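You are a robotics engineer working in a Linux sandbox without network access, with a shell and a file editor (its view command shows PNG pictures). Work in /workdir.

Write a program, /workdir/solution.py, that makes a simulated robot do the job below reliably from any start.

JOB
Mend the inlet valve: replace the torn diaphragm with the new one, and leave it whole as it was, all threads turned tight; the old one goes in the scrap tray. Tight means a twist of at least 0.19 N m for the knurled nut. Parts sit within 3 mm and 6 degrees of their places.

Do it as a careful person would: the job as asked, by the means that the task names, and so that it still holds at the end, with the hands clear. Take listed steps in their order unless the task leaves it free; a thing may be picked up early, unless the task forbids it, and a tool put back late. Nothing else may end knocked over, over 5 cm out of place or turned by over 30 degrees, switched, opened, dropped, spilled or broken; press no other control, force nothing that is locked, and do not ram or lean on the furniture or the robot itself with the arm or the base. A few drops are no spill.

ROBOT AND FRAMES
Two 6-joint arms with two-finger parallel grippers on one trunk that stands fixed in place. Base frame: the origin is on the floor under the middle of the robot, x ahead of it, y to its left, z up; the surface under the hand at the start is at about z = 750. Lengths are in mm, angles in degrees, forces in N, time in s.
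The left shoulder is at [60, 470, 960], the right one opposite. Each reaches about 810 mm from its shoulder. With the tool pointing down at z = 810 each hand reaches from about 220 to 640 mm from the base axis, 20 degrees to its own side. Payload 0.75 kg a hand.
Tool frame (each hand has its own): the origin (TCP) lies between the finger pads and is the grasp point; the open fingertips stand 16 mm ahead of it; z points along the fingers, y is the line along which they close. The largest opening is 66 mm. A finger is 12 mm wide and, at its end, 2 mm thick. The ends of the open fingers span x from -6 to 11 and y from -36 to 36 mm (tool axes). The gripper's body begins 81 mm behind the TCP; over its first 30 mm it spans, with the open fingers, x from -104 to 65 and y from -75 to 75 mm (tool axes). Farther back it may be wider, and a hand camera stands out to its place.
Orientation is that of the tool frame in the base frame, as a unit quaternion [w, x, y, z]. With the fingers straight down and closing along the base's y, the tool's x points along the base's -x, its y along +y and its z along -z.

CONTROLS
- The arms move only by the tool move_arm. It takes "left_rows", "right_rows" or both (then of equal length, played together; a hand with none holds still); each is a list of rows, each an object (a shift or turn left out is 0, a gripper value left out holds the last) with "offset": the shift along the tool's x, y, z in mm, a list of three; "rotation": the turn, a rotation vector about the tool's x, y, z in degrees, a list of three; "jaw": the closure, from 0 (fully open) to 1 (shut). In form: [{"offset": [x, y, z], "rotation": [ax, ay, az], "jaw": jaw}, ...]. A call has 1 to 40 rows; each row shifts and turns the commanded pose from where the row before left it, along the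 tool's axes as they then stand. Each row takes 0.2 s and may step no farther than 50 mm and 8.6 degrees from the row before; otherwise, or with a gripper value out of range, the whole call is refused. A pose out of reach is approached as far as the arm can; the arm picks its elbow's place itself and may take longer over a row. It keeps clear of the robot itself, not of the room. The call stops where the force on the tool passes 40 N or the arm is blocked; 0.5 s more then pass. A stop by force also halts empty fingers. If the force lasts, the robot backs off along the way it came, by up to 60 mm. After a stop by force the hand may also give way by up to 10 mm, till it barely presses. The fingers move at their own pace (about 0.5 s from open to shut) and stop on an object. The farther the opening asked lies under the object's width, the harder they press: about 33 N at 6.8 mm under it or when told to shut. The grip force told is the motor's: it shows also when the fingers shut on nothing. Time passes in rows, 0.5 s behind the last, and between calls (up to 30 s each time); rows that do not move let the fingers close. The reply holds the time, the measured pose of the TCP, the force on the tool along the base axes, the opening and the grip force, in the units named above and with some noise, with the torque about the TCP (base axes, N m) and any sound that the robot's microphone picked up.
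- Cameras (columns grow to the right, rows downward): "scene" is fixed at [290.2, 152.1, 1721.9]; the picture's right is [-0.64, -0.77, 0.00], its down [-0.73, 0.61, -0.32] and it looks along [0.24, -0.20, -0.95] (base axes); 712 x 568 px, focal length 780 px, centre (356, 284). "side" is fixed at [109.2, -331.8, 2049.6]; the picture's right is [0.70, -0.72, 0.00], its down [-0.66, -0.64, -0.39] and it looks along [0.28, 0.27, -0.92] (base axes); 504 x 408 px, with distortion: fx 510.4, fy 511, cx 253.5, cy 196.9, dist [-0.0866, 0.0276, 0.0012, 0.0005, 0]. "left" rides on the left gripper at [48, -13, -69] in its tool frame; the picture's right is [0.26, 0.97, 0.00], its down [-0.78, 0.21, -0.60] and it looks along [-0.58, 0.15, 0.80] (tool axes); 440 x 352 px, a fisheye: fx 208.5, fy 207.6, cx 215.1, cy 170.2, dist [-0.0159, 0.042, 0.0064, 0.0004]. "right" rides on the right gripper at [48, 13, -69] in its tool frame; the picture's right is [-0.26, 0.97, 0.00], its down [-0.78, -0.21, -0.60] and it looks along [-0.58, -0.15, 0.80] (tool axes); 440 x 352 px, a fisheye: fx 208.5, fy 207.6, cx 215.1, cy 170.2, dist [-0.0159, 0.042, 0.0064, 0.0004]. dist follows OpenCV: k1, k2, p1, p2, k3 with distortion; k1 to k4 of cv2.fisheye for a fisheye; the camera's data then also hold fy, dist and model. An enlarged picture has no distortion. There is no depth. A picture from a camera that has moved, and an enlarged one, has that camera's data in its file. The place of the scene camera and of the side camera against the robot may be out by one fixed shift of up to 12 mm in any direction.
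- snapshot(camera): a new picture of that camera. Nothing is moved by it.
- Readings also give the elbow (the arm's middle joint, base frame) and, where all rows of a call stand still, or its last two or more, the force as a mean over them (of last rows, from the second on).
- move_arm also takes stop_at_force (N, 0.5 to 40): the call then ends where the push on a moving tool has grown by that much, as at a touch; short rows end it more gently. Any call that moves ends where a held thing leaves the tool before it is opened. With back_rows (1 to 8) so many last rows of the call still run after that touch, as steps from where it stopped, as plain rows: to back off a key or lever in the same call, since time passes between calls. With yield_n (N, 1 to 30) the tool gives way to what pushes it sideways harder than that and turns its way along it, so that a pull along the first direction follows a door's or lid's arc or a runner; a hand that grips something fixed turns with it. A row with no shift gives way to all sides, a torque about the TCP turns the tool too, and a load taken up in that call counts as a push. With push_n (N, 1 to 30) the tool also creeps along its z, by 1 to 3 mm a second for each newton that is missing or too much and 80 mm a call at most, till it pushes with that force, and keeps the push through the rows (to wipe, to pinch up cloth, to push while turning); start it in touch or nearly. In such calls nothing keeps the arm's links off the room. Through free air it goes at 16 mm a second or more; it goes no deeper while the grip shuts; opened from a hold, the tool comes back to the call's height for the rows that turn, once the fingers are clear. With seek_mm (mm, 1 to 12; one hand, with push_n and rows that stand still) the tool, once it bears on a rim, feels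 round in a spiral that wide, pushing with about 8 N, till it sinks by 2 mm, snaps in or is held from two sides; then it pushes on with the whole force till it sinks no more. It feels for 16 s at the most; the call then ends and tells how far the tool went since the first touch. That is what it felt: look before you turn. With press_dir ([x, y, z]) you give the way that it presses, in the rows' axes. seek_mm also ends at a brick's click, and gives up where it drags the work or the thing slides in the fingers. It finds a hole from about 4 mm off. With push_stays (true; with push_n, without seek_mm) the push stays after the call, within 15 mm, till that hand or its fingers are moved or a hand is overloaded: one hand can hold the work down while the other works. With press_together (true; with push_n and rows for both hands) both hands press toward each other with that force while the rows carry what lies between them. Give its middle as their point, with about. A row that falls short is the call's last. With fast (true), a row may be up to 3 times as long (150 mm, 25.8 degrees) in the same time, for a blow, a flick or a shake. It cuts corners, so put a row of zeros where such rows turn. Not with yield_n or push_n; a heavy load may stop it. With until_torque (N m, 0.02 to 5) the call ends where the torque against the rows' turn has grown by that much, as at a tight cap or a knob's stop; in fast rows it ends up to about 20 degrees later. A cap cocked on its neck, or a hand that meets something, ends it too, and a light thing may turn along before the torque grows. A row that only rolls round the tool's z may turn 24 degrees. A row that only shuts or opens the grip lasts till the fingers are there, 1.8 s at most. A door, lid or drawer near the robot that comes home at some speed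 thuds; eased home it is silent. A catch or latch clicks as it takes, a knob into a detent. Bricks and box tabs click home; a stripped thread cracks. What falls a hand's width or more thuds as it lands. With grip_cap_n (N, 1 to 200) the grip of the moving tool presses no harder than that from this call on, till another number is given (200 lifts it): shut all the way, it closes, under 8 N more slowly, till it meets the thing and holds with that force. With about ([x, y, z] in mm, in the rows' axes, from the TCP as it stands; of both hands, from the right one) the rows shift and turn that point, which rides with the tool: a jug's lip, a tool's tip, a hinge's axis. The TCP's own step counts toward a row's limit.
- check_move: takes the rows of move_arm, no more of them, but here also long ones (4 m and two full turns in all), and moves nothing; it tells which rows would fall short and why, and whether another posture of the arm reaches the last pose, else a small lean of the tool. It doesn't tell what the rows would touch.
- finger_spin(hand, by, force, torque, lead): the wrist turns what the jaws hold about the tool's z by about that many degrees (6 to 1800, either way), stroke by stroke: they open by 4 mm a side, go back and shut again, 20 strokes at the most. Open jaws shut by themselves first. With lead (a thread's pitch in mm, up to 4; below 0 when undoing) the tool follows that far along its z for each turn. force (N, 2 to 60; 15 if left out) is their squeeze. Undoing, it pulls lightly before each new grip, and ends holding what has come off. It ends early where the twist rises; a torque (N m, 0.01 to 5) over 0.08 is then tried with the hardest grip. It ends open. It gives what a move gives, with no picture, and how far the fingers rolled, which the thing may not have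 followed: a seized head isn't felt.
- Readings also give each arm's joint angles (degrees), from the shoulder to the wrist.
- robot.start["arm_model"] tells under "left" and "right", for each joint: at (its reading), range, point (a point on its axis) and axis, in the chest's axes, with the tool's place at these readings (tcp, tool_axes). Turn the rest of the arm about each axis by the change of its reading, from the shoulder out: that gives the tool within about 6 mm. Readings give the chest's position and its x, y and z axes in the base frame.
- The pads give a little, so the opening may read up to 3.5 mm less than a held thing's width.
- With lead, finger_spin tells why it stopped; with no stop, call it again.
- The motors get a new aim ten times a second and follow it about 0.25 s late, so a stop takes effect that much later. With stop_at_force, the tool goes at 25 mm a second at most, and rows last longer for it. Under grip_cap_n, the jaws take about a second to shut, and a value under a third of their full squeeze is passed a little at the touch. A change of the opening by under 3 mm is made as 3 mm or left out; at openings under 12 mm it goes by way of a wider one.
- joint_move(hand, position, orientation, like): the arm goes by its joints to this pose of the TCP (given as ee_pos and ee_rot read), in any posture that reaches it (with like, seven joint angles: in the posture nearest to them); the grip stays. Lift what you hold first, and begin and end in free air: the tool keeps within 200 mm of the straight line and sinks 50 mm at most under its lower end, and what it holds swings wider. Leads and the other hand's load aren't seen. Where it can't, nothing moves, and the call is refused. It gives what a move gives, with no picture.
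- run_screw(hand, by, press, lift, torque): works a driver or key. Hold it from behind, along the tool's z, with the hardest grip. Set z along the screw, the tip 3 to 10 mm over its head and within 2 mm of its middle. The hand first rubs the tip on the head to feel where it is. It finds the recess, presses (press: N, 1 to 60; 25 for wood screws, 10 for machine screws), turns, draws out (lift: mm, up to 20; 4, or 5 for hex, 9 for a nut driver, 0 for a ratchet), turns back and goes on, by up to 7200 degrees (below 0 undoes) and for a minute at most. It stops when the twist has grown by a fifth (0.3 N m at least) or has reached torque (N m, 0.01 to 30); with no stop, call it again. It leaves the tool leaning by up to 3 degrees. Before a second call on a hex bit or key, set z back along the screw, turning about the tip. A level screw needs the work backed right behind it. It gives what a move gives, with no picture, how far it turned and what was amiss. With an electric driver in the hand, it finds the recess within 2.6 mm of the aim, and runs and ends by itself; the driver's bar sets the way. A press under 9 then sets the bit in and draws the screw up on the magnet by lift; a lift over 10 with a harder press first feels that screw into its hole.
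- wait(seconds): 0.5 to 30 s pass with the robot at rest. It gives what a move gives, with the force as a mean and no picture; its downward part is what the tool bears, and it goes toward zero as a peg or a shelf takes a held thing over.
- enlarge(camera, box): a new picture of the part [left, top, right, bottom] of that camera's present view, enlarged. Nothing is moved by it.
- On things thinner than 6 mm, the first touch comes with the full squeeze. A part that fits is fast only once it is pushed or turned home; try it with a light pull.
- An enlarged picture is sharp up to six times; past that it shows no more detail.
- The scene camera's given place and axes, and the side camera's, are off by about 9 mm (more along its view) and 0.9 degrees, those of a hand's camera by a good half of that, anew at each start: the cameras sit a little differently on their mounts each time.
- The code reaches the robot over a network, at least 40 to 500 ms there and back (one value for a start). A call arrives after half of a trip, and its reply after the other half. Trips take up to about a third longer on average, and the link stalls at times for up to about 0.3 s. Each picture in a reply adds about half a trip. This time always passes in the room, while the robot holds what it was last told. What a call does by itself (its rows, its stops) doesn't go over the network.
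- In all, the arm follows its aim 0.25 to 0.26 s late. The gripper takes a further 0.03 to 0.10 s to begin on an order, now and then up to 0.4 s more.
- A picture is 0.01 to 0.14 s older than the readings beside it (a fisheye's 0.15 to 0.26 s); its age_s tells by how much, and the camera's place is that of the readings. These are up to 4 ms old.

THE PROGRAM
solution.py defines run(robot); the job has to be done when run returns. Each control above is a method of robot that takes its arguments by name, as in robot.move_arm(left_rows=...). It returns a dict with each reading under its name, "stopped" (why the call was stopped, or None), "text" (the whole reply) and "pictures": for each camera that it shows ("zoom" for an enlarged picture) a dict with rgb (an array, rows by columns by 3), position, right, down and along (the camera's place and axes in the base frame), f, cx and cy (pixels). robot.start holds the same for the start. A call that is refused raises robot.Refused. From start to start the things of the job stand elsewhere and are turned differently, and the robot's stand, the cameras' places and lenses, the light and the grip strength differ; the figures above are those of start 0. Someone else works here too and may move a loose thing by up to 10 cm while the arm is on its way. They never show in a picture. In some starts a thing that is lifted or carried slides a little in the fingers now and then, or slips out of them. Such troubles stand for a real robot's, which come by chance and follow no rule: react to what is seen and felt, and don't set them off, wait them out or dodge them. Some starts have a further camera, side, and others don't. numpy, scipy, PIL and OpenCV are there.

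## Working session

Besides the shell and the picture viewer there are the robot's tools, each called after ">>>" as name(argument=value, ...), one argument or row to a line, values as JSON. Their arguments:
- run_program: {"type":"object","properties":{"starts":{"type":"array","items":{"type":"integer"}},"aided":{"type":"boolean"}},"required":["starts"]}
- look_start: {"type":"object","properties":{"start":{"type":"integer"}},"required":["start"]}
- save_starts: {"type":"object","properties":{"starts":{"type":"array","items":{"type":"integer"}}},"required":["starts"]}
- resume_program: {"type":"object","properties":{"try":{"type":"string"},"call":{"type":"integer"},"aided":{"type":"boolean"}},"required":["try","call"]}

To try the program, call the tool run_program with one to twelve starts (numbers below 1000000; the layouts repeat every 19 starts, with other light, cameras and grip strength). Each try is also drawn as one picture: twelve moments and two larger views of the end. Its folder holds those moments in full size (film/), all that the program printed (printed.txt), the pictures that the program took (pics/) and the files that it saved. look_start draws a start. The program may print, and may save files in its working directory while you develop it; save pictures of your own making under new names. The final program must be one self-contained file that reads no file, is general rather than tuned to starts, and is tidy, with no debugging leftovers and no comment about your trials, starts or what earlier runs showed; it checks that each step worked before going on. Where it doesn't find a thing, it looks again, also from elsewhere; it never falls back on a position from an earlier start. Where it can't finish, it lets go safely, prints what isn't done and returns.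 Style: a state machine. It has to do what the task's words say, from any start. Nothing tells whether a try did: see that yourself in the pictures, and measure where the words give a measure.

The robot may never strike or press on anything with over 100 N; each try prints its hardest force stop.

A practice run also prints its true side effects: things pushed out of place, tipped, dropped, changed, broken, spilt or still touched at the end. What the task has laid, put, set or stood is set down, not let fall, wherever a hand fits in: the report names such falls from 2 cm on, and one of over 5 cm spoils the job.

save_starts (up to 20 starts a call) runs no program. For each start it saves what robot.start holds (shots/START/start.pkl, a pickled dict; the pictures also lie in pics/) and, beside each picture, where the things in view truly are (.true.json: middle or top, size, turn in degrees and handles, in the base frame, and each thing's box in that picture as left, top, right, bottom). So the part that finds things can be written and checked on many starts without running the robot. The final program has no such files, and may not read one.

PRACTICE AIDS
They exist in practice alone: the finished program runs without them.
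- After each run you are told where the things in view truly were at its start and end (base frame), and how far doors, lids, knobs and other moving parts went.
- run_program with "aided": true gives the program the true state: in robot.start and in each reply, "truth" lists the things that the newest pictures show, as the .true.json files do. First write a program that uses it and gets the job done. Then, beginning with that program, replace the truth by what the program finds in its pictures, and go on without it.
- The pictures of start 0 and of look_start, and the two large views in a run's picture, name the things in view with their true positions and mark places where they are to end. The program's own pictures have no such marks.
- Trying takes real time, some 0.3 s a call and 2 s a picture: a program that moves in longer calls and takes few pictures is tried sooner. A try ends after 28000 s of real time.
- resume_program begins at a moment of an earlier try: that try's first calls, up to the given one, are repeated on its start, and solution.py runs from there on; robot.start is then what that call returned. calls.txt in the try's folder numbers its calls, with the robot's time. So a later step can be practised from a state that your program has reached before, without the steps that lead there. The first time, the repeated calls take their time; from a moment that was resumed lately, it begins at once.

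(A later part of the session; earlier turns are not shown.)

```bash
cd /workdir && ls && cat build.sh && wc -l src/*.py exp/*.py
```

```text
__pycache__
build.sh
exp
pics
runs
shots
solution.py
src
start0
#!/bin/bash
# usage: build.sh exp_script  (dev)  -> solution.py
cd /workdir; cat src/[a-f]_*.py exp/dev.py $1 > solution.py; python3 -m py_compile solution.py
   75 src/a_head.py
   79 src/b_solid.py
   43 src/c_models.py
  193 src/d_vision.py
   49 src/e_chain.py
  242 src/f_arm.py
   79 exp/dev.py
    9 exp/e1.py
   18 exp/fi.py
   24 exp/fr.py
    6 exp/fr2.py
   32 exp/g1.py
   35 exp/g2.py
   17 exp/g3.py
   42 exp/geo.py
   43 exp/kin.py
   27 exp/kin2.py
 1013 total
```

```bash
cd /workdir && cat src/a_head.py src/b_solid.py src/c_models.py
```

```text
"""Mend the inlet valve: strip it, swap the diaphragm, build it up again and tighten the nuts.

The arms are soft and their readings are off by millimetres and degrees, so every grasp and every
fit is steered by the hand's camera: small 3-D models of the parts are fitted to the edges in its
pictures. Lengths are in mm; angles are in radians unless a name or a call says degrees.
"""
import cv2
import numpy as np
from scipy.spatial.transform import Rotation

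DEG = np.pi / 180


class Trouble(Exception):
    """A step did not work out; the state machine decides what follows."""


# ---------------------------------------------------------------- poses (4 x 4 matrices)

def rigid(rot=None, pos=None):
    pose = np.eye(4)
    if rot is not None:
        pose[:3, :3] = rot
    if pos is not None:
        pose[:3, 3] = pos
    return pose


def shift(x=0.0, y=0.0, z=0.0):
    return rigid(pos=(x, y, z))


def turn(x=0.0, y=0.0, z=0.0):
    return rigid(cv2.Rodrigues(np.array([x, y, z], float))[0])


def inv(pose):
    return rigid(pose[:3, :3].T, -pose[:3, :3].T @ pose[:3, 3])


def from_vector(vec):
    return shift(*vec[:3]) @ turn(*vec[3:])


def to_vector(pose):
    return np.r_[pose[:3, 3], Rotation.from_matrix(pose[:3, :3]).as_rotvec()]


def apply(pose, points):
    return np.asarray(points, float) @ pose[:3, :3].T + pose[:3, 3]


def unit(vec):
    return vec / np.maximum(np.linalg.norm(vec, axis=-1, keepdims=True), 1e-12)


def wrap(angle, period=2 * np.pi):
    return (angle + period / 2) % period - period / 2


def yaw_of(pose):
    return np.arctan2(pose[1, 0], pose[0, 0])


def lean_of(pose):
    return np.arccos(np.clip(pose[2, 2], -1, 1))


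def upright(x, y, z, yaw=0.0):
    return shift(x, y, z) @ turn(z=yaw)


def spread(*sigmas):
    """Covariance of a pose from three shifts (mm) and three turns (degrees)."""
    return np.diag(np.square(np.r_[sigmas[:3], np.radians(sigmas[3:])]))


# ---------------------------------------------------------------- convex solids

class Solid:
    """A convex body through rings of equally many corners, made of one stuff."""

    def __init__(self, stuff, rings, at=None, fit=True, creases=False):
        rings = np.array(rings, float)
        if at is not None:
            rings = apply(at, rings)
        self.stuff, self.fit, self.creases = stuff, fit, creases
        levels, n = rings.shape[:2]
        self.corners = rings.reshape(-1, 3)
        self.middle = self.corners.mean(0)
        self.radius = np.linalg.norm(self.corners - self.middle, axis=1).max()
        after = np.roll(rings, -1, axis=1)
        sides = np.cross(after[1:] - rings[:-1], rings[1:] - after[:-1]).reshape(-1, 3)
        ends = [np.cross(rings[k], after[k]).sum(0) for k in (0, -1)]
        normals = unit(np.vstack([sides, ends]))
        anchors = np.vstack([rings[:-1].reshape(-1, 3), rings[0, :1], rings[-1, :1]])
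        normals *= np.sign(np.sum(normals * (anchors - self.middle), axis=1))[:, None]
        self.normals, self.offsets = normals, np.sum(normals * anchors, axis=1)
        index = np.arange(levels * n).reshape(levels, n)
        side = index[:-1]
        below = np.vstack([np.full(n, side.size), side])
        above = np.vstack([side, np.full(n, side.size + 1)])
        self.edges = np.vstack([np.c_[index.ravel(), np.roll(index, -1, 1).ravel()],
                                np.c_[index[:-1].ravel(), index[1:].ravel()]])
        self.faces = np.vstack([np.c_[below.ravel(), above.ravel()],
                                np.c_[side.ravel(), np.roll(side, 1, 1).ravel()]])
        self.sharp = np.sum(normals[self.faces[:, 0]] * normals[self.faces[:, 1]], axis=1) < 0.5

    def outline(self, eye):
        """The edges that bound the body as seen from eye, and its creases if they are of use."""
        front = (self.normals @ eye > self.offsets)[self.faces]
        shown = front[:, 0] != front[:, 1]
        if self.creases:
            shown |= front.all(1) & self.sharp
        return self.edges[shown]

    def hit(self, eye, rays):
        """How far along each unit ray the body is met; infinite where it is missed."""
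        far = np.full(len(rays), np.inf)
        to_middle = self.middle - eye
        near = np.flatnonzero(to_middle @ to_middle - (rays @ to_middle) ** 2 < self.radius ** 2)
        if near.size:
            slope = rays[near] @ self.normals.T
            reach = (self.offsets - self.normals @ eye) / np.where(np.abs(slope) < 1e-9, 1e-9, slope)
            enter = np.where(slope < 0, reach, -np.inf).max(1)
            leave = np.where(slope >= 0, reach, np.inf).min(1)
            far[near] = np.where((enter < leave) & (enter > 0), enter, np.inf)
        return far


def round_body(stuff, profile, sides=32, **options):
    """A body of revolution about z from (radius, height) pairs."""
    angle = np.arange(sides) * 2 * np.pi / sides
    return Solid(stuff, [np.c_[r * np.cos(angle), r * np.sin(angle), np.full(sides, z)]
                         for r, z in profile], **options)


def cylinder(stuff, radius, low, high, **options):
    return round_body(stuff, [(radius, low), (radius, high)], **options)


def disc(stuff, radius, height, **options):
    """A round mark or hole in a level face."""
    return cylinder(stuff, radius, height, height + 0.02, **options)


def block(stuff, length, width, low, high, corner=0.5, bevel=0.0, **options):
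    """A box with rounded upright corners and bevelled top and bottom rims."""
    angle = (np.arange(4)[:, None] * 90 + np.linspace(0, 90, 5)).ravel() * DEG
    signs = np.repeat([[1, 1], [-1, 1], [-1, -1], [1, -1]], 5, axis=0)
    centres = signs * [length / 2 - corner, width / 2 - corner]
    levels = [(bevel, low), (0, low + bevel), (0, high - bevel), (bevel, high)] if bevel else [(0, low), (0, high)]
    return Solid(stuff, [np.c_[centres + max(corner - cut, 0.05) * np.c_[np.cos(angle), np.sin(angle)],
                               np.full(20, z)] for cut, z in levels], **options)


# ---------------------------------------------------------------- the things and the gripper
# A part's origin is the middle of its foot. The valve's x runs along its studs to the hose barb,
# and the coil's socket stands out on the side of -y.

STUD = 38.0
STUD_TOP = 114.0
ALONG_X = shift(z=25) @ turn(y=90 * DEG)

BODY = [
    block('green', 150.3, 96.1, 0, 13, 2.5, 3.3),
    block('white', 96.3, 56.2, 13, 40.5, 2.8),
    cylinder('white', 8, 48, 76, at=ALONG_X, fit=False),
    cylinder('brass', 13, -60, -48, at=ALONG_X, fit=False),
    cylinder('brass', 7, -76, -60, at=ALONG_X, fit=False),
    cylinder('steel', 4, 42, STUD_TOP, at=shift(-STUD), sides=16, fit=False),
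    cylinder('steel', 4, 42, STUD_TOP, at=shift(STUD), sides=16, fit=False),
]
BONNET = [
    block('black', 96.1, 50.1, 0, 7, 4.2),
    cylinder('brass', 19, 14, 23, fit=False),
    cylinder('black', 10, 7, 62, fit=False),
]
COIL = [
    cylinder('red', 20.55, 0, 29.5),
    block('red', 22, 34.1, 0.4, 11.5, at=shift(y=-27.05)),
    block('white', 20, 13, 11.5, 30.65, 1.2, 0.3, at=shift(y=-35.1)),
    disc('brass', 2, 30.65, at=shift(-4.5, -35.1), sides=16),
    disc('brass', 2, 30.65, at=shift(4.5, -35.1), sides=16),
]
YOKE = [block('steel', 99.9, 30, 0, 7.8, 5, 0.3), disc('black', 11.45, 7.8)]
NUT = [round_body('brass', [(11.9, 0), (12.38, 0.45), (12.38, 12.8), (11.9, 13.25)])]
DIAPHRAGM = [cylinder('blue', 19, 0, 4), cylinder('blue', 9, 4, 22)]
BOARD = [block('wood', 330, 150, -9, 0, fit=False)]


def finger_solids(opening, fit=False):
    """Both fingers in the tool's frame."""
    levels = [(16.5, -2, 9, 0, 2, 2), (-45, -24, 28, 7, 30, 30)]
    return [Solid('finger', [[(far, side * (opening / 2 + inner), z), (near, side * (opening / 2 + inner), z),
                              (near, side * (opening / 2 + near_back), z), (far, side * (opening / 2 + far_back), z)]
                             for z, far, near, inner, near_back, far_back in levels], fit=fit) for side in (-1, 1)]
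```

```bash
cd /workdir && cat src/d_vision.py src/e_chain.py
```

```text
# ---------------------------------------------------------------- fitting models to pictures

def log_colour(rgb):
    """Brightness, red against green and yellow against blue, all as logarithms."""
    return np.log(np.asarray(rgb, np.float32) + 10) @ np.float32([[1 / 3, 1, 0.5], [1 / 3, -1, 0.5], [1 / 3, 0, -1]])


# Each stuff's usual colour, and how far its brightness and its two hues stray.
STUFFS = {
    'wood': ((160, 115, 70), (0.25, 0.06, 0.10)),
    'green': ((55, 72, 52), (0.25, 0.07, 0.10)),
    'white': ((200, 185, 162), (0.35, 0.06, 0.10)),
    'black': ((40, 34, 30), (0.45, 0.12, 0.14)),
    'red': ((140, 30, 24), (0.35, 0.20, 0.15)),
    'blue': ((25, 55, 115), (0.40, 0.22, 0.35)),
    'brass': ((150, 100, 30), (0.55, 0.14, 0.30)),
    'steel': ((160, 140, 125), (0.70, 0.20, 0.22)),
    'finger': ((22, 19, 16), (0.45, 0.15, 0.20)),
    'any': ((110, 95, 80), (1.00, 0.40, 0.45)),
}
STUFF_NAMES = list(STUFFS)
STUFF_MEAN = log_colour([colour for colour, _ in STUFFS.values()])
STUFF_VAR = np.square([stray for _, stray in STUFFS.values()])


class View:
    """A pinhole picture. A scene for it is a list of (solids, pose in the camera's frame)."""

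    def __init__(self, picture):
        self.rgb = cv2.GaussianBlur(picture['rgb'].astype(np.float32), (0, 0), 0.6)
        self.f = picture['f']
        self.centre = np.array([picture['cx'], picture['cy']]) - 0.5
        self.size = np.array(self.rgb.shape[1::-1])

    def project(self, points):
        return self.f * points[:, :2] / np.maximum(points[:, 2:], 1.0) + self.centre

    def rays(self, pixels):
        return unit(np.c_[(pixels - self.centre) / self.f, np.ones(len(pixels))])

    def inside(self, pixels, margin=0):
        return np.all((pixels >= margin) & (pixels <= self.size - 1 - margin), axis=-1)

    def colours(self, pixels):
        pixels = np.float32(pixels)
        return cv2.remap(self.rgb, pixels[..., 0], pixels[..., 1], cv2.INTER_LINEAR, borderMode=cv2.BORDER_REPLICATE)

    def cast(self, scene, pixels):
        """For each pixel: the distance to what the scene shows there, its stuff and its entry in the scene."""
        rays = self.rays(pixels)
        far = np.full(len(rays), np.inf)
        stuff = np.full(len(rays), STUFF_NAMES.index('any'))
        entry = np.full(len(rays), -1)
        for number, (solids, pose) in enumerate(scene):
            eye, local = inv(pose)[:3, 3], rays @ pose[:3, :3]
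            for solid in solids:
                reach = solid.hit(eye, local)
                nearer = reach < far
                far[nearer], stuff[nearer], entry[nearer] = reach[nearer], STUFF_NAMES.index(solid.stuff), number
        return far, stuff, entry


class Edges:
    """Points on a model's visible edges, with the change of colour that is to be expected across each."""

    def __init__(self, view, solids, pose, others, spacing=4.0, guard=3.0):
        eye = inv(pose)[:3, 3]
        points, normals, origin = [np.zeros((0, 3))], [np.zeros((0, 2))], [np.zeros((0, 4))]
        for number, solid in enumerate(solids):
            edges = solid.outline(eye)
            if not solid.fit or not len(edges):
                continue
            seen = apply(pose, solid.corners)
            edges = edges[(seen[edges, 2] > 10).all(1)]
            pixels = view.project(seen)
            step = pixels[edges[:, 1]] - pixels[edges[:, 0]]
            length = np.linalg.norm(step, axis=1)
            ends = np.cumsum(length)
            marks = np.arange(spacing / 2, length.sum(), spacing)
            which = np.searchsorted(ends, marks)
            part = 1 - (ends[which] - marks) / length[which]
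            first, second = solid.corners[edges[which, 0]], solid.corners[edges[which, 1]]
            points.append(first + part[:, None] * (second - first))
            normals.append(unit(step[which])[:, ::-1] * [1, -1])
            origin.append(np.c_[np.full(len(which), number), edges[which], part])
        points, normals, origin = np.vstack(points), np.vstack(normals), np.vstack(origin)
        seen = apply(pose, points)
        pixels = view.project(seen)
        keep = view.inside(pixels, 3)
        points, normals, origin, seen, pixels = (a[keep] for a in (points, normals, origin, seen, pixels))
        probes = np.vstack([pixels + side * normals for side in (-guard, -1.0, 1.0, guard)])
        far, stuff, _ = (a.reshape(4, -1) for a in view.cast([(solids, pose)] + others, probes))
        depth = np.linalg.norm(seen, axis=1)
        slack = 1.5 + 4 * depth / view.f
        keep = (far[1:3] > depth - slack).all(0) & (stuff[0] == stuff[1]) & (stuff[2] == stuff[3])
        keep &= (stuff[1] != stuff[2]) | np.array([s.creases for s in solids])[origin[:, 0].astype(int)]
        self.points, self.normals, self.origin = points[keep], normals[keep], origin[keep]
        before, after = stuff[1, keep], stuff[2, keep]
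        self.sides = np.c_[before, after]
        self.change = (STUFF_MEAN[after] - STUFF_MEAN[before]) * [0.85, 0.65, 0.62]
        self.stray = STUFF_VAR[after] + STUFF_VAR[before] + np.square(self.change * [0.15, 0.3, 0.3])

    def scan(self, view, pixels, reach, pitch=0.5):
        """Look across each edge. Gives the offsets, the contrast and how well each place matches."""
        lag = int(round(2 / pitch))
        offsets = np.arange(-int(reach / pitch) - lag, int(reach / pitch) + lag + 1) * pitch
        line = pixels[:, None] + offsets[None, :, None] * self.normals[:, None]
        along = 1.2 * self.normals[:, None, ::-1] * [1, -1]
        rgb = (view.colours(line - along) + view.colours(line) + view.colours(line + along)) / 3
        tone = log_colour(rgb)
        change = tone[:, 2 * lag:] - tone[:, :-2 * lag]
        size = np.sum(np.square(change / np.float32([0.22, 0.10, 0.16])), axis=2)
        odd = np.sum(np.square(change - self.change[:, None]) / self.stray[:, None], axis=2)
        match = size / (1 + size) / (1 + odd / 6) ** 3 * view.inside(line[:, lag:-lag], 2)
        contrast = np.linalg.norm(rgb[:, lag + 1:1 - lag] - rgb[:, lag - 1:-lag - 1], axis=2)
        return offsets[lag:-lag], contrast, match


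class Fit:
    """A model's pose in the camera's frame, its information matrix and the share of its edges that were found."""

    def __init__(self, pose, info=None, share=0.0, count=0):
        self.pose, self.share, self.count = pose, share, count
        self.info = np.zeros((6, 6)) if info is None else info


def edge_slopes(view, edges, pose):
    """Pixels of the edge points, and how they move across their edges with the model's own six motions."""
    seen = apply(pose, edges.points)
    pixels = view.project(seen)
    across = np.c_[edges.normals, -np.sum(edges.normals * seen[:, :2], axis=1) / seen[:, 2]] * view.f / seen[:, 2:]
    across = across @ pose[:3, :3]
    return pixels, np.c_[across, np.cross(edges.points, across)]


def coarse_pose(view, solids, guess, prior, others):
    """The best of many poses drawn round the guess, narrowed down in a few rounds."""
    edges = Edges(view, solids, guess, others, spacing=7.0)
    if len(edges.points) < 8:
        return guess
    pixels, slopes = edge_slopes(view, edges, guess)
    sway = np.sqrt(np.einsum('ij,jk,ik->i', slopes, prior, slopes))
    reach = float(np.clip(3 * np.percentile(sway, 80), 6, 90))
    offsets, _, match = edges.scan(view, pixels, reach, pitch=1.0)
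    match = np.float32(np.pad(match - match.mean(1, keepdims=True), ((0, 0), (1, 1))))
    rng, rows = np.random.default_rng(0), np.arange(len(pixels))
    root = np.linalg.cholesky(prior)
    draws = np.vstack([np.zeros(6), 1.2 * rng.standard_normal((2500, 6))])
    for blur in (reach / 8, reach / 16, reach / 32, reach / 64):
        soft = cv2.GaussianBlur(match, (0, 1), max(blur, 0.8))
        soft /= max(float(np.percentile(soft.max(1), 75)), 1e-3)
        moved = np.rint(draws @ root.T @ slopes.T - offsets[0] + 1).astype(int)
        score = soft[rows, np.clip(moved, 0, soft.shape[1] - 1)].mean(1) - 0.004 * np.sum(draws ** 2, axis=1)
        best = draws[np.argsort(-score)[:25]]
        gain = root.T @ slopes.T @ slopes @ root / len(rows) / max(blur, 1.0) ** 2
        jitter = np.linalg.cholesky(np.linalg.inv(2 * gain + 4 * np.eye(6)))
        draws = np.vstack([best, np.repeat(best, 60, axis=0) + rng.standard_normal((1500, 6)) @ jitter.T])
    return guess @ from_vector(root @ best[0])


def edge_offsets(view, edges, pixels, width):
    """For each edge point the offset to the likeliest edge in the picture, and that edge's worth."""
    offsets, contrast, match = edges.scan(view, pixels, 2.5 * width + 1)
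    peak = (contrast[:, 1:-1] >= contrast[:, :-2]) & (contrast[:, 1:-1] > contrast[:, 2:])
    strength = contrast[:, 1:-1] / (contrast.max(1, keepdims=True) + 1e-6)
    worth = peak * match[:, 1:-1] * np.sqrt(strength)
    best = np.argmax(worth * np.exp(-0.5 * (offsets[1:-1] / width) ** 2), axis=1)
    rows = np.arange(len(best))
    low, top, high = (contrast[rows, best + k] for k in range(3))
    return offsets[best + 1] + 0.25 * (high - low) / np.maximum(2 * top - low - high, 1e-3), worth[rows, best]


def fit_model(view, solids, guess, prior, others=()):
    """Fit a model to the picture, from a guess whose covariance in the model's own axes is prior."""
    others = list(others)
    pose = coarse_pose(view, solids, guess, prior, others)
    firmness = np.linalg.inv(prior)
    for width in (4.0, 2.5, 1.6):
        edges = Edges(view, solids, pose, others)
        if len(edges.points) < 8:
            return Fit(pose)
        noise = np.hypot(0.5, 0.12 * view.f / np.linalg.norm(pose[:3, 3]))
        for _ in range(3):
            pixels, slopes = edge_slopes(view, edges, pose)
            offset, worth = edge_offsets(view, edges, pixels, width * noise / 0.6)
            weight = np.minimum(worth / 0.4, 1) / (1 + (offset / (0.8 * width * noise)) ** 2) ** 2 / (3 * noise) ** 2
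            info = slopes.T @ (weight[:, None] * slopes)
            pull = slopes.T @ (weight * offset) - firmness @ to_vector(inv(guess) @ pose)
            pose = pose @ from_vector(np.linalg.solve(info + firmness, pull))
    found = (worth > 0.12) & (np.abs(offset) < 2.2 * noise)
    return Fit(pose, info, found.mean(), int(found.sum()))


# ---------------------------------------------------------------- one arm's kinematics

JOINTS = [0, 1, 3, 4, 5, 6]


class Chain:
    """The arm as its motors read it."""

    def __init__(self, model, chest):
        self.zero = np.radians(np.array(model['at'])[JOINTS])
        self.range = np.radians(np.array(model['range'])[JOINTS])
        self.points = apply(chest, np.array(model['point'])[JOINTS])
        self.axes = unit(np.array(model['axis'])[JOINTS] @ chest[:3, :3].T)
        self.tool = chest @ rigid(Rotation.from_matrix(np.transpose(model['tool_axes'])).as_matrix(), model['tcp'])
        self.shoulder = self.points[1]

    def solve(self, angles):
        """The tool's pose, its Jacobian in base axes, and the elbow's place."""
        pose, points, axes = np.eye(4), [], []
        for point, axis, angle in zip(self.points, self.axes, angles - self.zero):
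            points.append(pose[:3, :3] @ point + pose[:3, 3])
            axes.append(pose[:3, :3] @ axis)
            rot = cv2.Rodrigues(axis * angle)[0]
            pose = pose @ rigid(rot, point - rot @ point)
        pose = pose @ self.tool
        return pose, np.hstack([np.cross(axes, pose[:3, 3] - points), axes]).T, points[2]

    def pose(self, angles):
        return self.solve(angles)[0]

    def angles(self, pose, near):
        """The joint angles for a pose, sought from near; None where there are none."""
        angles = np.array(near, float)
        for _ in range(40):
            now, slopes, _ = self.solve(angles)
            miss = pose_gap(now, pose)
            if np.abs(miss * [1, 1, 1, 300, 300, 300]).max() < 0.01:
                return angles
            step = np.linalg.solve(slopes + 1e-9 * np.eye(6), miss)
            angles += step * min(1.0, 0.3 / np.abs(step).max())
            angles[2] = max(angles[2], 13 * DEG)
        return None


def pose_gap(start, end):
    """The shift and the turn that lead from start to end, in base axes."""
    return np.r_[end[:3, 3] - start[:3, 3], cv2.Rodrigues(end[:3, :3] @ start[:3, :3].T)[0].ravel()]
```

```bash
cd /workdir && cat src/f_arm.py exp/dev.py exp/e1.py
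```

```text
# ---------------------------------------------------------------- one arm

FULL_OPENING = 66.0
DOWN = turn(y=np.pi)
# How far each joint's command has to lead while the joint rises and while it falls (degrees).
LEAD_RISING = np.radians([0.13, 0.45, 0.25, 0.25, 0.2, 0.2])
LEAD_FALLING = np.radians([-0.13, -0.9, -0.5, -0.25, -0.2, -0.2])


def camera_pose(picture):
    axes = np.transpose([picture['right'], picture['down'], picture['along']])
    return rigid(Rotation.from_matrix(axes).as_matrix(), picture['position'])


def camera_pixels(picture, points):
    """Where points, given in a camera's frame, lie in its plain picture."""
    side = np.maximum(np.hypot(points[..., 0], points[..., 1]), 1e-6)
    terms = picture.get('dist', np.zeros(4))
    if picture.get('model') == 'fisheye':
        angle = np.arctan2(side, points[..., 2])
        radius = angle * (1 + sum(k * angle ** (2 * n + 2) for n, k in enumerate(terms)))
    else:
        slope = np.minimum(side / np.maximum(points[..., 2], 1e-3), 1.5)
        radius = slope * (1 + terms[0] * slope ** 2 + terms[1] * slope ** 4)
    focal = np.array([picture['f'], picture.get('fy', picture['f'])])
    return points[..., :2] * (radius / side)[..., None] * focal + [picture['cx'] - 0.5, picture['cy'] - 0.5]


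class Arm:
    """Moves one arm in true poses: the motors' readings plus the offsets that the survey has found."""

    def __init__(self, robot, side):
        start = robot.start
        self.robot, self.side = robot, side
        self.sign = 1 if side == 'left' else -1
        self.chain = Chain(start['arm_model'][side], rigid(np.transpose(start['chest axes']), start['chest position']))
        self.offsets = np.zeros(6)
        self.read(start)
        self.lens = {key: value for key, value in start['pictures'][side].items() if key != 'rgb'}
        self.frame = np.array(start['pictures'][side]['rgb'].shape[1::-1])
        self.mount = inv(self.tool) @ camera_pose(self.lens)
        self.aim = self.angles.copy()
        self.aim_known = False

    def read(self, reply):
        """Take in a reply. The joint angles are sharpened by the finer readings of tool and elbow."""
        side = self.side
        rough = np.radians(np.array(reply[side + '_joint angles'])[JOINTS])
        w, x, y, z = reply[side + '_ee_rot']
        told = rigid(Rotation.from_quat([x, y, z, w]).as_matrix(), reply[side + '_ee_pos'])
        pose, slopes, _ = self.chain.solve(rough)
        weights = 1 / np.array([0.1, 0.1, 0.1, 0.001, 0.001, 0.001])
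        matrix = np.vstack([slopes * weights[:, None], np.eye(6) / (0.05 * DEG)])
        self.angles = rough + np.linalg.lstsq(matrix, np.r_[pose_gap(pose, told) * weights, np.zeros(6)], rcond=None)[0]
        self.opening = reply[side + '_opening']
        self.force = np.array(reply.get(side + '_mean force', reply[side + '_wrist_force']))
        self.moment = np.array(reply[side + '_moment'])
        self.reply = reply
        return reply

    @property
    def tool(self):
        return self.chain.pose(self.angles + self.offsets)

    @property
    def camera(self):
        return self.tool @ self.mount

    def angles_for(self, pose, near=None):
        """The readings at which the tool truly has this pose."""
        angles = self.chain.angles(pose, (self.angles if near is None else near) + self.offsets)
        if angles is None:
            raise Trouble(f'a pose is out of the {self.side} arm\'s reach')
        return angles - self.offsets

    def play(self, aims, jaw=None, **options):
        """Command a list of joint angles, one row each. Gives the reason for a stop, or None."""
        for first in range(0, len(aims), 40):
            batch = [self.aim] + list(aims[first:first + 40])
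            poses = [self.chain.pose(aim) for aim in batch]
            steps = [to_vector(inv(a) @ b) for a, b in zip(poses, poses[1:])]
            rows = [{'offset': step[:3].tolist(), 'rotation': np.degrees(step[3:]).tolist()} for step in steps]
            if jaw is not None:
                rows[0]['jaw'] = float(np.clip(1 - jaw / FULL_OPENING, 0, 1))
            reply = self.read(self.robot.move_arm(**{self.side + '_rows': rows}, **options))
            self.aim = batch[-1].copy()
            if reply['stopped']:
                self.lose_aim()
                return reply['stopped']
        return None

    def lose_aim(self):
        """After a stop the command lies near the tool, but it is not told where."""
        self.aim, self.aim_known = self.angles.copy(), False

    def fix_aim(self):
        """In free air, make the command known again by giving it outright."""
        if not self.aim_known:
            pose = self.chain.pose(self.aim)
            x, y, z, w = Rotation.from_matrix(pose[:3, :3]).as_quat()
            like = np.insert(np.degrees(self.aim), 2, 0.0).tolist()
            self.read(self.robot.joint_move(hand=self.side, position=pose[:3, 3].tolist(), orientation=[w, x, y, z], like=like))
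            self.aim_known = True

    def open_to(self, opening, **options):
        self.play([self.aim], jaw=opening, **options)

    def line(self, end, pace=20.0, swing=6.0):
        """Joint angles along the straight way from the present command to the command end."""
        start, goal = self.chain.pose(self.aim), self.chain.pose(end)
        gap = pose_gap(start, goal)
        count = int(max(1, np.ceil(np.linalg.norm(gap[:3]) / pace), np.ceil(np.linalg.norm(gap[3:]) / (swing * DEG))))
        aims = []
        for part in np.arange(1, count) / count:
            near = self.aim + part * (end - self.aim)
            pose = rigid(turn(*gap[3:] * part)[:3, :3] @ start[:3, :3], start[:3, 3] + gap[:3] * part)
            found = self.chain.angles(pose, near)
            aims.append(near if found is None else found)
        return aims + [end]

    def swing_to(self, end, jaw=None, pace=35.0):
        """Go by the joints to the command end, easing in and out and not dipping on the way."""
        start = self.aim
        poses = [self.chain.pose(start + part * (end - start)) for part in np.linspace(0, 1, 9)]
        gaps = np.array([pose_gap(a, b) for a, b in zip(poses, poses[1:])])
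        need = max(np.linalg.norm(gaps[:, :3], axis=1).max() / pace, np.linalg.norm(gaps[:, 3:], axis=1).max() / (7.5 * DEG))
        speeds = np.r_[0.35, 0.7, np.ones(max(int(np.ceil(8 * need - 2.1)), 0)), 0.7, 0.35]
        aims = []
        for part in np.cumsum(speeds) / speeds.sum():
            aim = start + part * (end - start)
            pose = self.chain.pose(aim)
            dip = poses[0][2, 3] + part * (poses[-1][2, 3] - poses[0][2, 3]) - pose[2, 3]
            raised = self.chain.angles(shift(z=dip) @ pose, aim) if dip > 1 else None
            aims.append(aim if raised is None else raised)
        return self.play(aims, jaw)

    def lead(self, goal):
        """The command that brings each joint to goal against its friction."""
        way = goal - self.angles
        lead = np.where(way > 0, LEAD_RISING, LEAD_FALLING)
        held = np.clip(self.aim - goal, 0.7 * LEAD_FALLING, 0.7 * LEAD_RISING)
        return goal + np.where(np.abs(way) > np.radians([0.03, 0.1, 0.1, 0.1, 0.1, 0.15]), lead, held)

    def step_to(self, pose, pace=20.0, jaw=None, **options):
        """Go straight to a true pose."""
        return self.play(self.line(self.lead(self.angles_for(pose)), pace), jaw, **options)

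    def picture(self, points, margin=8):
        """An enlarged view that holds the points, which are given in the camera's frame."""
        pixels = camera_pixels(self.lens, points)
        low = np.clip(pixels.min(0) - margin, 0, self.frame - 40)
        high = np.clip(pixels.max(0) + margin, low + 40, self.frame)
        reply = self.read(self.robot.enlarge(camera=self.side, box=[int(v) for v in np.r_[low, high]]))
        return View(reply['pictures']['zoom'])

    def fingers(self):
        """The fingers as an entry of a scene."""
        return finger_solids(max(self.opening, 0.0)), inv(self.mount)


def adjoint(pose):
    """Carries a small motion from the frame of pose to the frame that pose is given in."""
    rot, (x, y, z) = pose[:3, :3], pose[:3, 3]
    return np.block([[rot, np.array([[0, -z, y], [z, 0, -x], [-y, x, 0]]) @ rot], [np.zeros((3, 3)), rot]])


class Survey:
    """A Kalman filter over the valve's pose and each arm's joint offsets and camera mount."""

    OFFSETS = np.radians([0.6, 0.6, 0.6, 3.0, 3.0, 3.0])
    WANDER = np.radians([0.02, 0.03, 0.03, 0.04, 0.04, 0.04])

    def __init__(self, arms):
        self.arms = arms
        self.valve = None
        self.cover = np.zeros((6 + 12 * len(arms),) * 2)
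        for arm in arms:
            joints, mount = self.slots(arm)
            self.cover[joints, joints] = np.diag(self.OFFSETS ** 2)
            self.cover[mount, mount] = spread(3, 3, 4, 0.5, 0.5, 0.5)

    def slots(self, arm):
        first = 6 + 12 * self.arms.index(arm)
        return slice(first, first + 6), slice(first + 6, first + 12)

    def place_valve(self, pose, doubt):
        self.valve = pose
        self.cover[:6], self.cover[:, :6] = 0, 0
        self.cover[:6, :6] = doubt

    def slopes(self, arm, pose):
        """How a thing at pose seems to move in the camera, in its own axes, with the arm's unknowns."""
        tool, jacobian, _ = arm.chain.solve(arm.angles + arm.offsets)
        joints, mount = self.slots(arm)
        slopes = np.zeros((6, len(self.cover)))
        slopes[:, joints] = -adjoint(inv(pose) @ shift(*tool[:3, 3])) @ jacobian
        slopes[:, mount] = -adjoint(inv(pose) @ tool @ arm.mount)
        return slopes

    def valve_slopes(self, arm):
        slopes = self.slopes(arm, self.valve)
        slopes[:, :6] = np.eye(6)
        return slopes

    def doubt(self, slopes):
        return slopes @ self.cover @ slopes.T

    def wander(self, arm):
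        joints = self.slots(arm)[0]
        self.cover[joints, joints] += np.diag(self.WANDER ** 2)

    def update(self, slopes, miss, noise):
        gain = self.cover @ slopes.T @ np.linalg.inv(self.doubt(slopes) + noise)
        step = gain @ miss
        keep = np.eye(len(step)) - gain @ slopes
        self.cover = keep @ self.cover @ keep.T + gain @ noise @ gain.T
        if self.valve is not None:
            self.valve = self.valve @ from_vector(step[:6])
        for arm in self.arms:
            joints, mount = self.slots(arm)
            arm.offsets = arm.offsets + step[joints]
            arm.mount = arm.mount @ from_vector(step[mount])

    def saw_valve(self, arm, fit):
        noise = np.linalg.inv(fit.info + 1e-6 * np.eye(6)) + spread(0.1, 0.1, 0.1, 0.04, 0.04, 0.04)
        miss = to_vector(inv(self.valve) @ arm.camera @ fit.pose)
        curve = np.linalg.norm(miss[3:]) * np.linalg.norm(miss[:3])
        self.update(self.valve_slopes(arm), miss, noise + spread(curve, curve, curve, *[curve / 4] * 3))
        return miss

    def mount_slopes(self, arm):
        slopes = np.zeros((6, len(self.cover)))
        slopes[:, self.slots(arm)[1]] = -adjoint(arm.mount)
        return slopes

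    def saw_fingers(self, arm, fit):
        noise = np.linalg.inv(fit.info + 1e-6 * np.eye(6)) + spread(0.15, 0.15, 0.15, 0.3, 0.3, 0.3)
        miss = to_vector(arm.mount @ fit.pose)
        self.update(self.mount_slopes(arm), miss, noise)
        return miss

import pickle, sys
np.set_printoptions(precision=2,suppress=True,linewidth=200)
U=np.array([1,1,1,DEG,DEG,DEG])
class Link:
    """counts calls, logs pictures"""
    def __init__(s,robot,n=0): s.r=robot; s.n=n; s.start=robot.start; s.Refused=robot.Refused; s.last=robot.start
    def __getstate__(s): return {'n':s.n}
    def __setstate__(s,d): s.n=d['n']
    def __getattr__(s,k):
        if k.startswith('__') or k=='r': raise AttributeError(k)
        def f(**kw):
            s.n+=1; s.last=getattr(s.r,k)(**kw); return s.last
        return f
def truth(link,name):
    return [t for t in link.last.get('truth',[]) if t['name']==name]
def tshow(link,*names):
    return '; '.join('%s %s y%s t%s'%(t['name'].split()[-1],t['centre'],t['yaw'],t['tilt']) for n in names for t in truth(link,n))
def corners(solids): return np.vstack([s.corners for s in solids])
def lean(pos,yaw,tilt):
    """tool at pos; yaw: direction of the tool's -x; tilt: fingers point that way"""
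    return upright(*pos,yaw)@turn(y=-tilt)@DOWN
class S: pass
def save(W,name): pickle.dump(W,open(name+'.pkl','wb')); print('saved',name,'call',W.link.n)
def load(robot,path):
    W=pickle.load(open(path,'rb')); W.link.__init__(robot,W.link.n); W.shots=[]; return W
def scene(W,arm):
    c=inv(arm.camera); return {k:(m,c@W.survey.valve@p) for k,(m,p) in W.on.items()}
def moved(solids,T):
    import copy
    out=[]
    for s in solids:
        s=copy.copy(s); s.corners=apply(T,s.corners); s.middle=apply(T,s.middle); s.normals=s.normals@T[:3,:3].T; s.offsets=s.offsets+s.normals@T[:3,3]; out.append(s)
    return out
def look_valve(W,arm,tag='',use=True):
    model=BODY+[s for m,p in W.on.values() for s in moved(m,p)]
    v=arm.picture(apply(inv(arm.camera)@W.survey.valve,corners(model)),margin=8+min(30,2*np.sqrt(W.survey.doubt(W.survey.valve_slopes(arm))[0,0])))
    W.survey.wander(arm); guess=inv(arm.camera)@W.survey.valve
    prior=W.survey.doubt(W.survey.valve_slopes(arm))*1.5+spread(.7,.7,.7,.3,.3,.3)
    oth=lambda p:[arm.fingers(),(BOARD,p)]+[(m,inv(arm.mount)@g) for m,g in getattr(arm,'held',[])]
    f=fit_model(v,model,guess,prior,oth(guess))
    for k in range(3):
        if f.share>0.85 or prior[0,0]<9: break
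        g=fit_model(v,model,f.pose,spread(4,4,4,2,2,2),oth(f.pose))
        if g.share>f.share: f=g
    miss=W.survey.saw_valve(arm,f) if f.share>0.6 and use else np.zeros(6)
    W.shots.append(dict(tag=tag,rgb=arm.reply['pictures']['zoom'],pose=f.pose,cam=arm.camera,valve=W.survey.valve,mount=arm.mount,opening=arm.opening,truth=W.link.last.get('truth'),side=arm.side,q=arm.angles))
    print('look',tag,'share %.2f n %d'%(f.share,f.count),'miss',miss/U); return f
def shoot(W,arm,pts,tag,margin=8):
    arm.picture(apply(inv(arm.camera),pts),margin)
    W.shots.append(dict(tag=tag,rgb=arm.reply['pictures']['zoom'],cam=arm.camera,valve=W.survey.valve,mount=arm.mount,opening=arm.opening,truth=W.link.last.get('truth'),side=arm.side,q=arm.angles))
def go(arm,T,jaw=None):
    arm.fix_aim(); return arm.swing_to(arm.lead(arm.angles_for(T)),jaw)
def servo(arm,T,n=4,tol=0.6,ztol=1.5,v=False):
    for i in range(n):
        g=pose_gap(arm.tool,T)
        if v: print('   gap',g/U,'q',arm.angles[2]/DEG)
        if np.hypot(*g[:2])<tol and abs(g[2])<ztol: break
        s=arm.step_to(T,pace=8)
        if s: print('STOP',s); break
    return pose_gap(arm.tool,T)/U
def begin(robot):
    W=S(); W.link=Link(robot); W.arms={h:Arm(W.link,h) for h in('left','right')}; W.survey=Survey(list(W.arms.values())); W.shots=[]
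    b=truth(W.link,'inlet valve body')[0]; W.survey.place_valve(upright(*b['centre'][:2],759,b['yaw']*DEG),spread(1,1,1,.1,.1,.5))
    W.on={'bonnet':(BONNET,shift(z=42)),'coil':(COIL,shift(z=65)),'yoke':(YOKE,shift(z=94.5)),'nutL':(NUT,shift(-38,0,102.3)),'nutR':(NUT,shift(38,0,102.3))}
    return W
def calibrate(W,arm):
    V=W.survey.valve; az=np.arctan2(*(V[:2,3]-arm.chain.shoulder[:2])[::-1]); d=np.linalg.norm(V[:2,3]-arm.chain.shoulder[:2])
    for back,z,yaw,tilt in((60,990,az/2,10),(40,940,0,0),(25,925,az,20),(10,930,az+.7*arm.sign*-1,15),(40,935,-az/1.5,-10),(45,925,0,25)):
        for more in range(0,200,15):
            T=lean((*(V[:2,3]-back*np.array([np.cos(yaw),np.sin(yaw)])-more*np.array([np.cos(az),np.sin(az)])),z),yaw,tilt*DEG)
            q=arm.chain.angles(T,arm.angles)
            if q is not None and q[2]>35*DEG: break
        go(arm,T); look_valve(W,arm,'cal')
    print('offsets',arm.offsets/DEG,'mount',arm.mount[:3,3])
def finger_shots(W,arm):
    for op in(66,40,20,66):
        arm.open_to(op); shoot(W,arm,apply(arm.tool,[[x,y*(op/2+8),z] for x in(-15,20) for y in(-1,1) for z in(22,-15)]),'finger')
def park(arm): go(arm,lean((330,arm.sign*430,1000),0,0))

def run(robot):
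    W=begin(robot); L,R=W.arms['left'],W.arms['right']
    try:
        park(L); calibrate(W,R); go(R,lean((380,-300,930),0,0)); finger_shots(W,R); park(R)
        calibrate(W,L); go(L,lean((350,100,930),0,0)); finger_shots(W,L); park(L)
        print(W.survey.valve[:3,3],to_vector(W.survey.valve)[3:]/DEG)
    finally:
        save(W,'cal')
```

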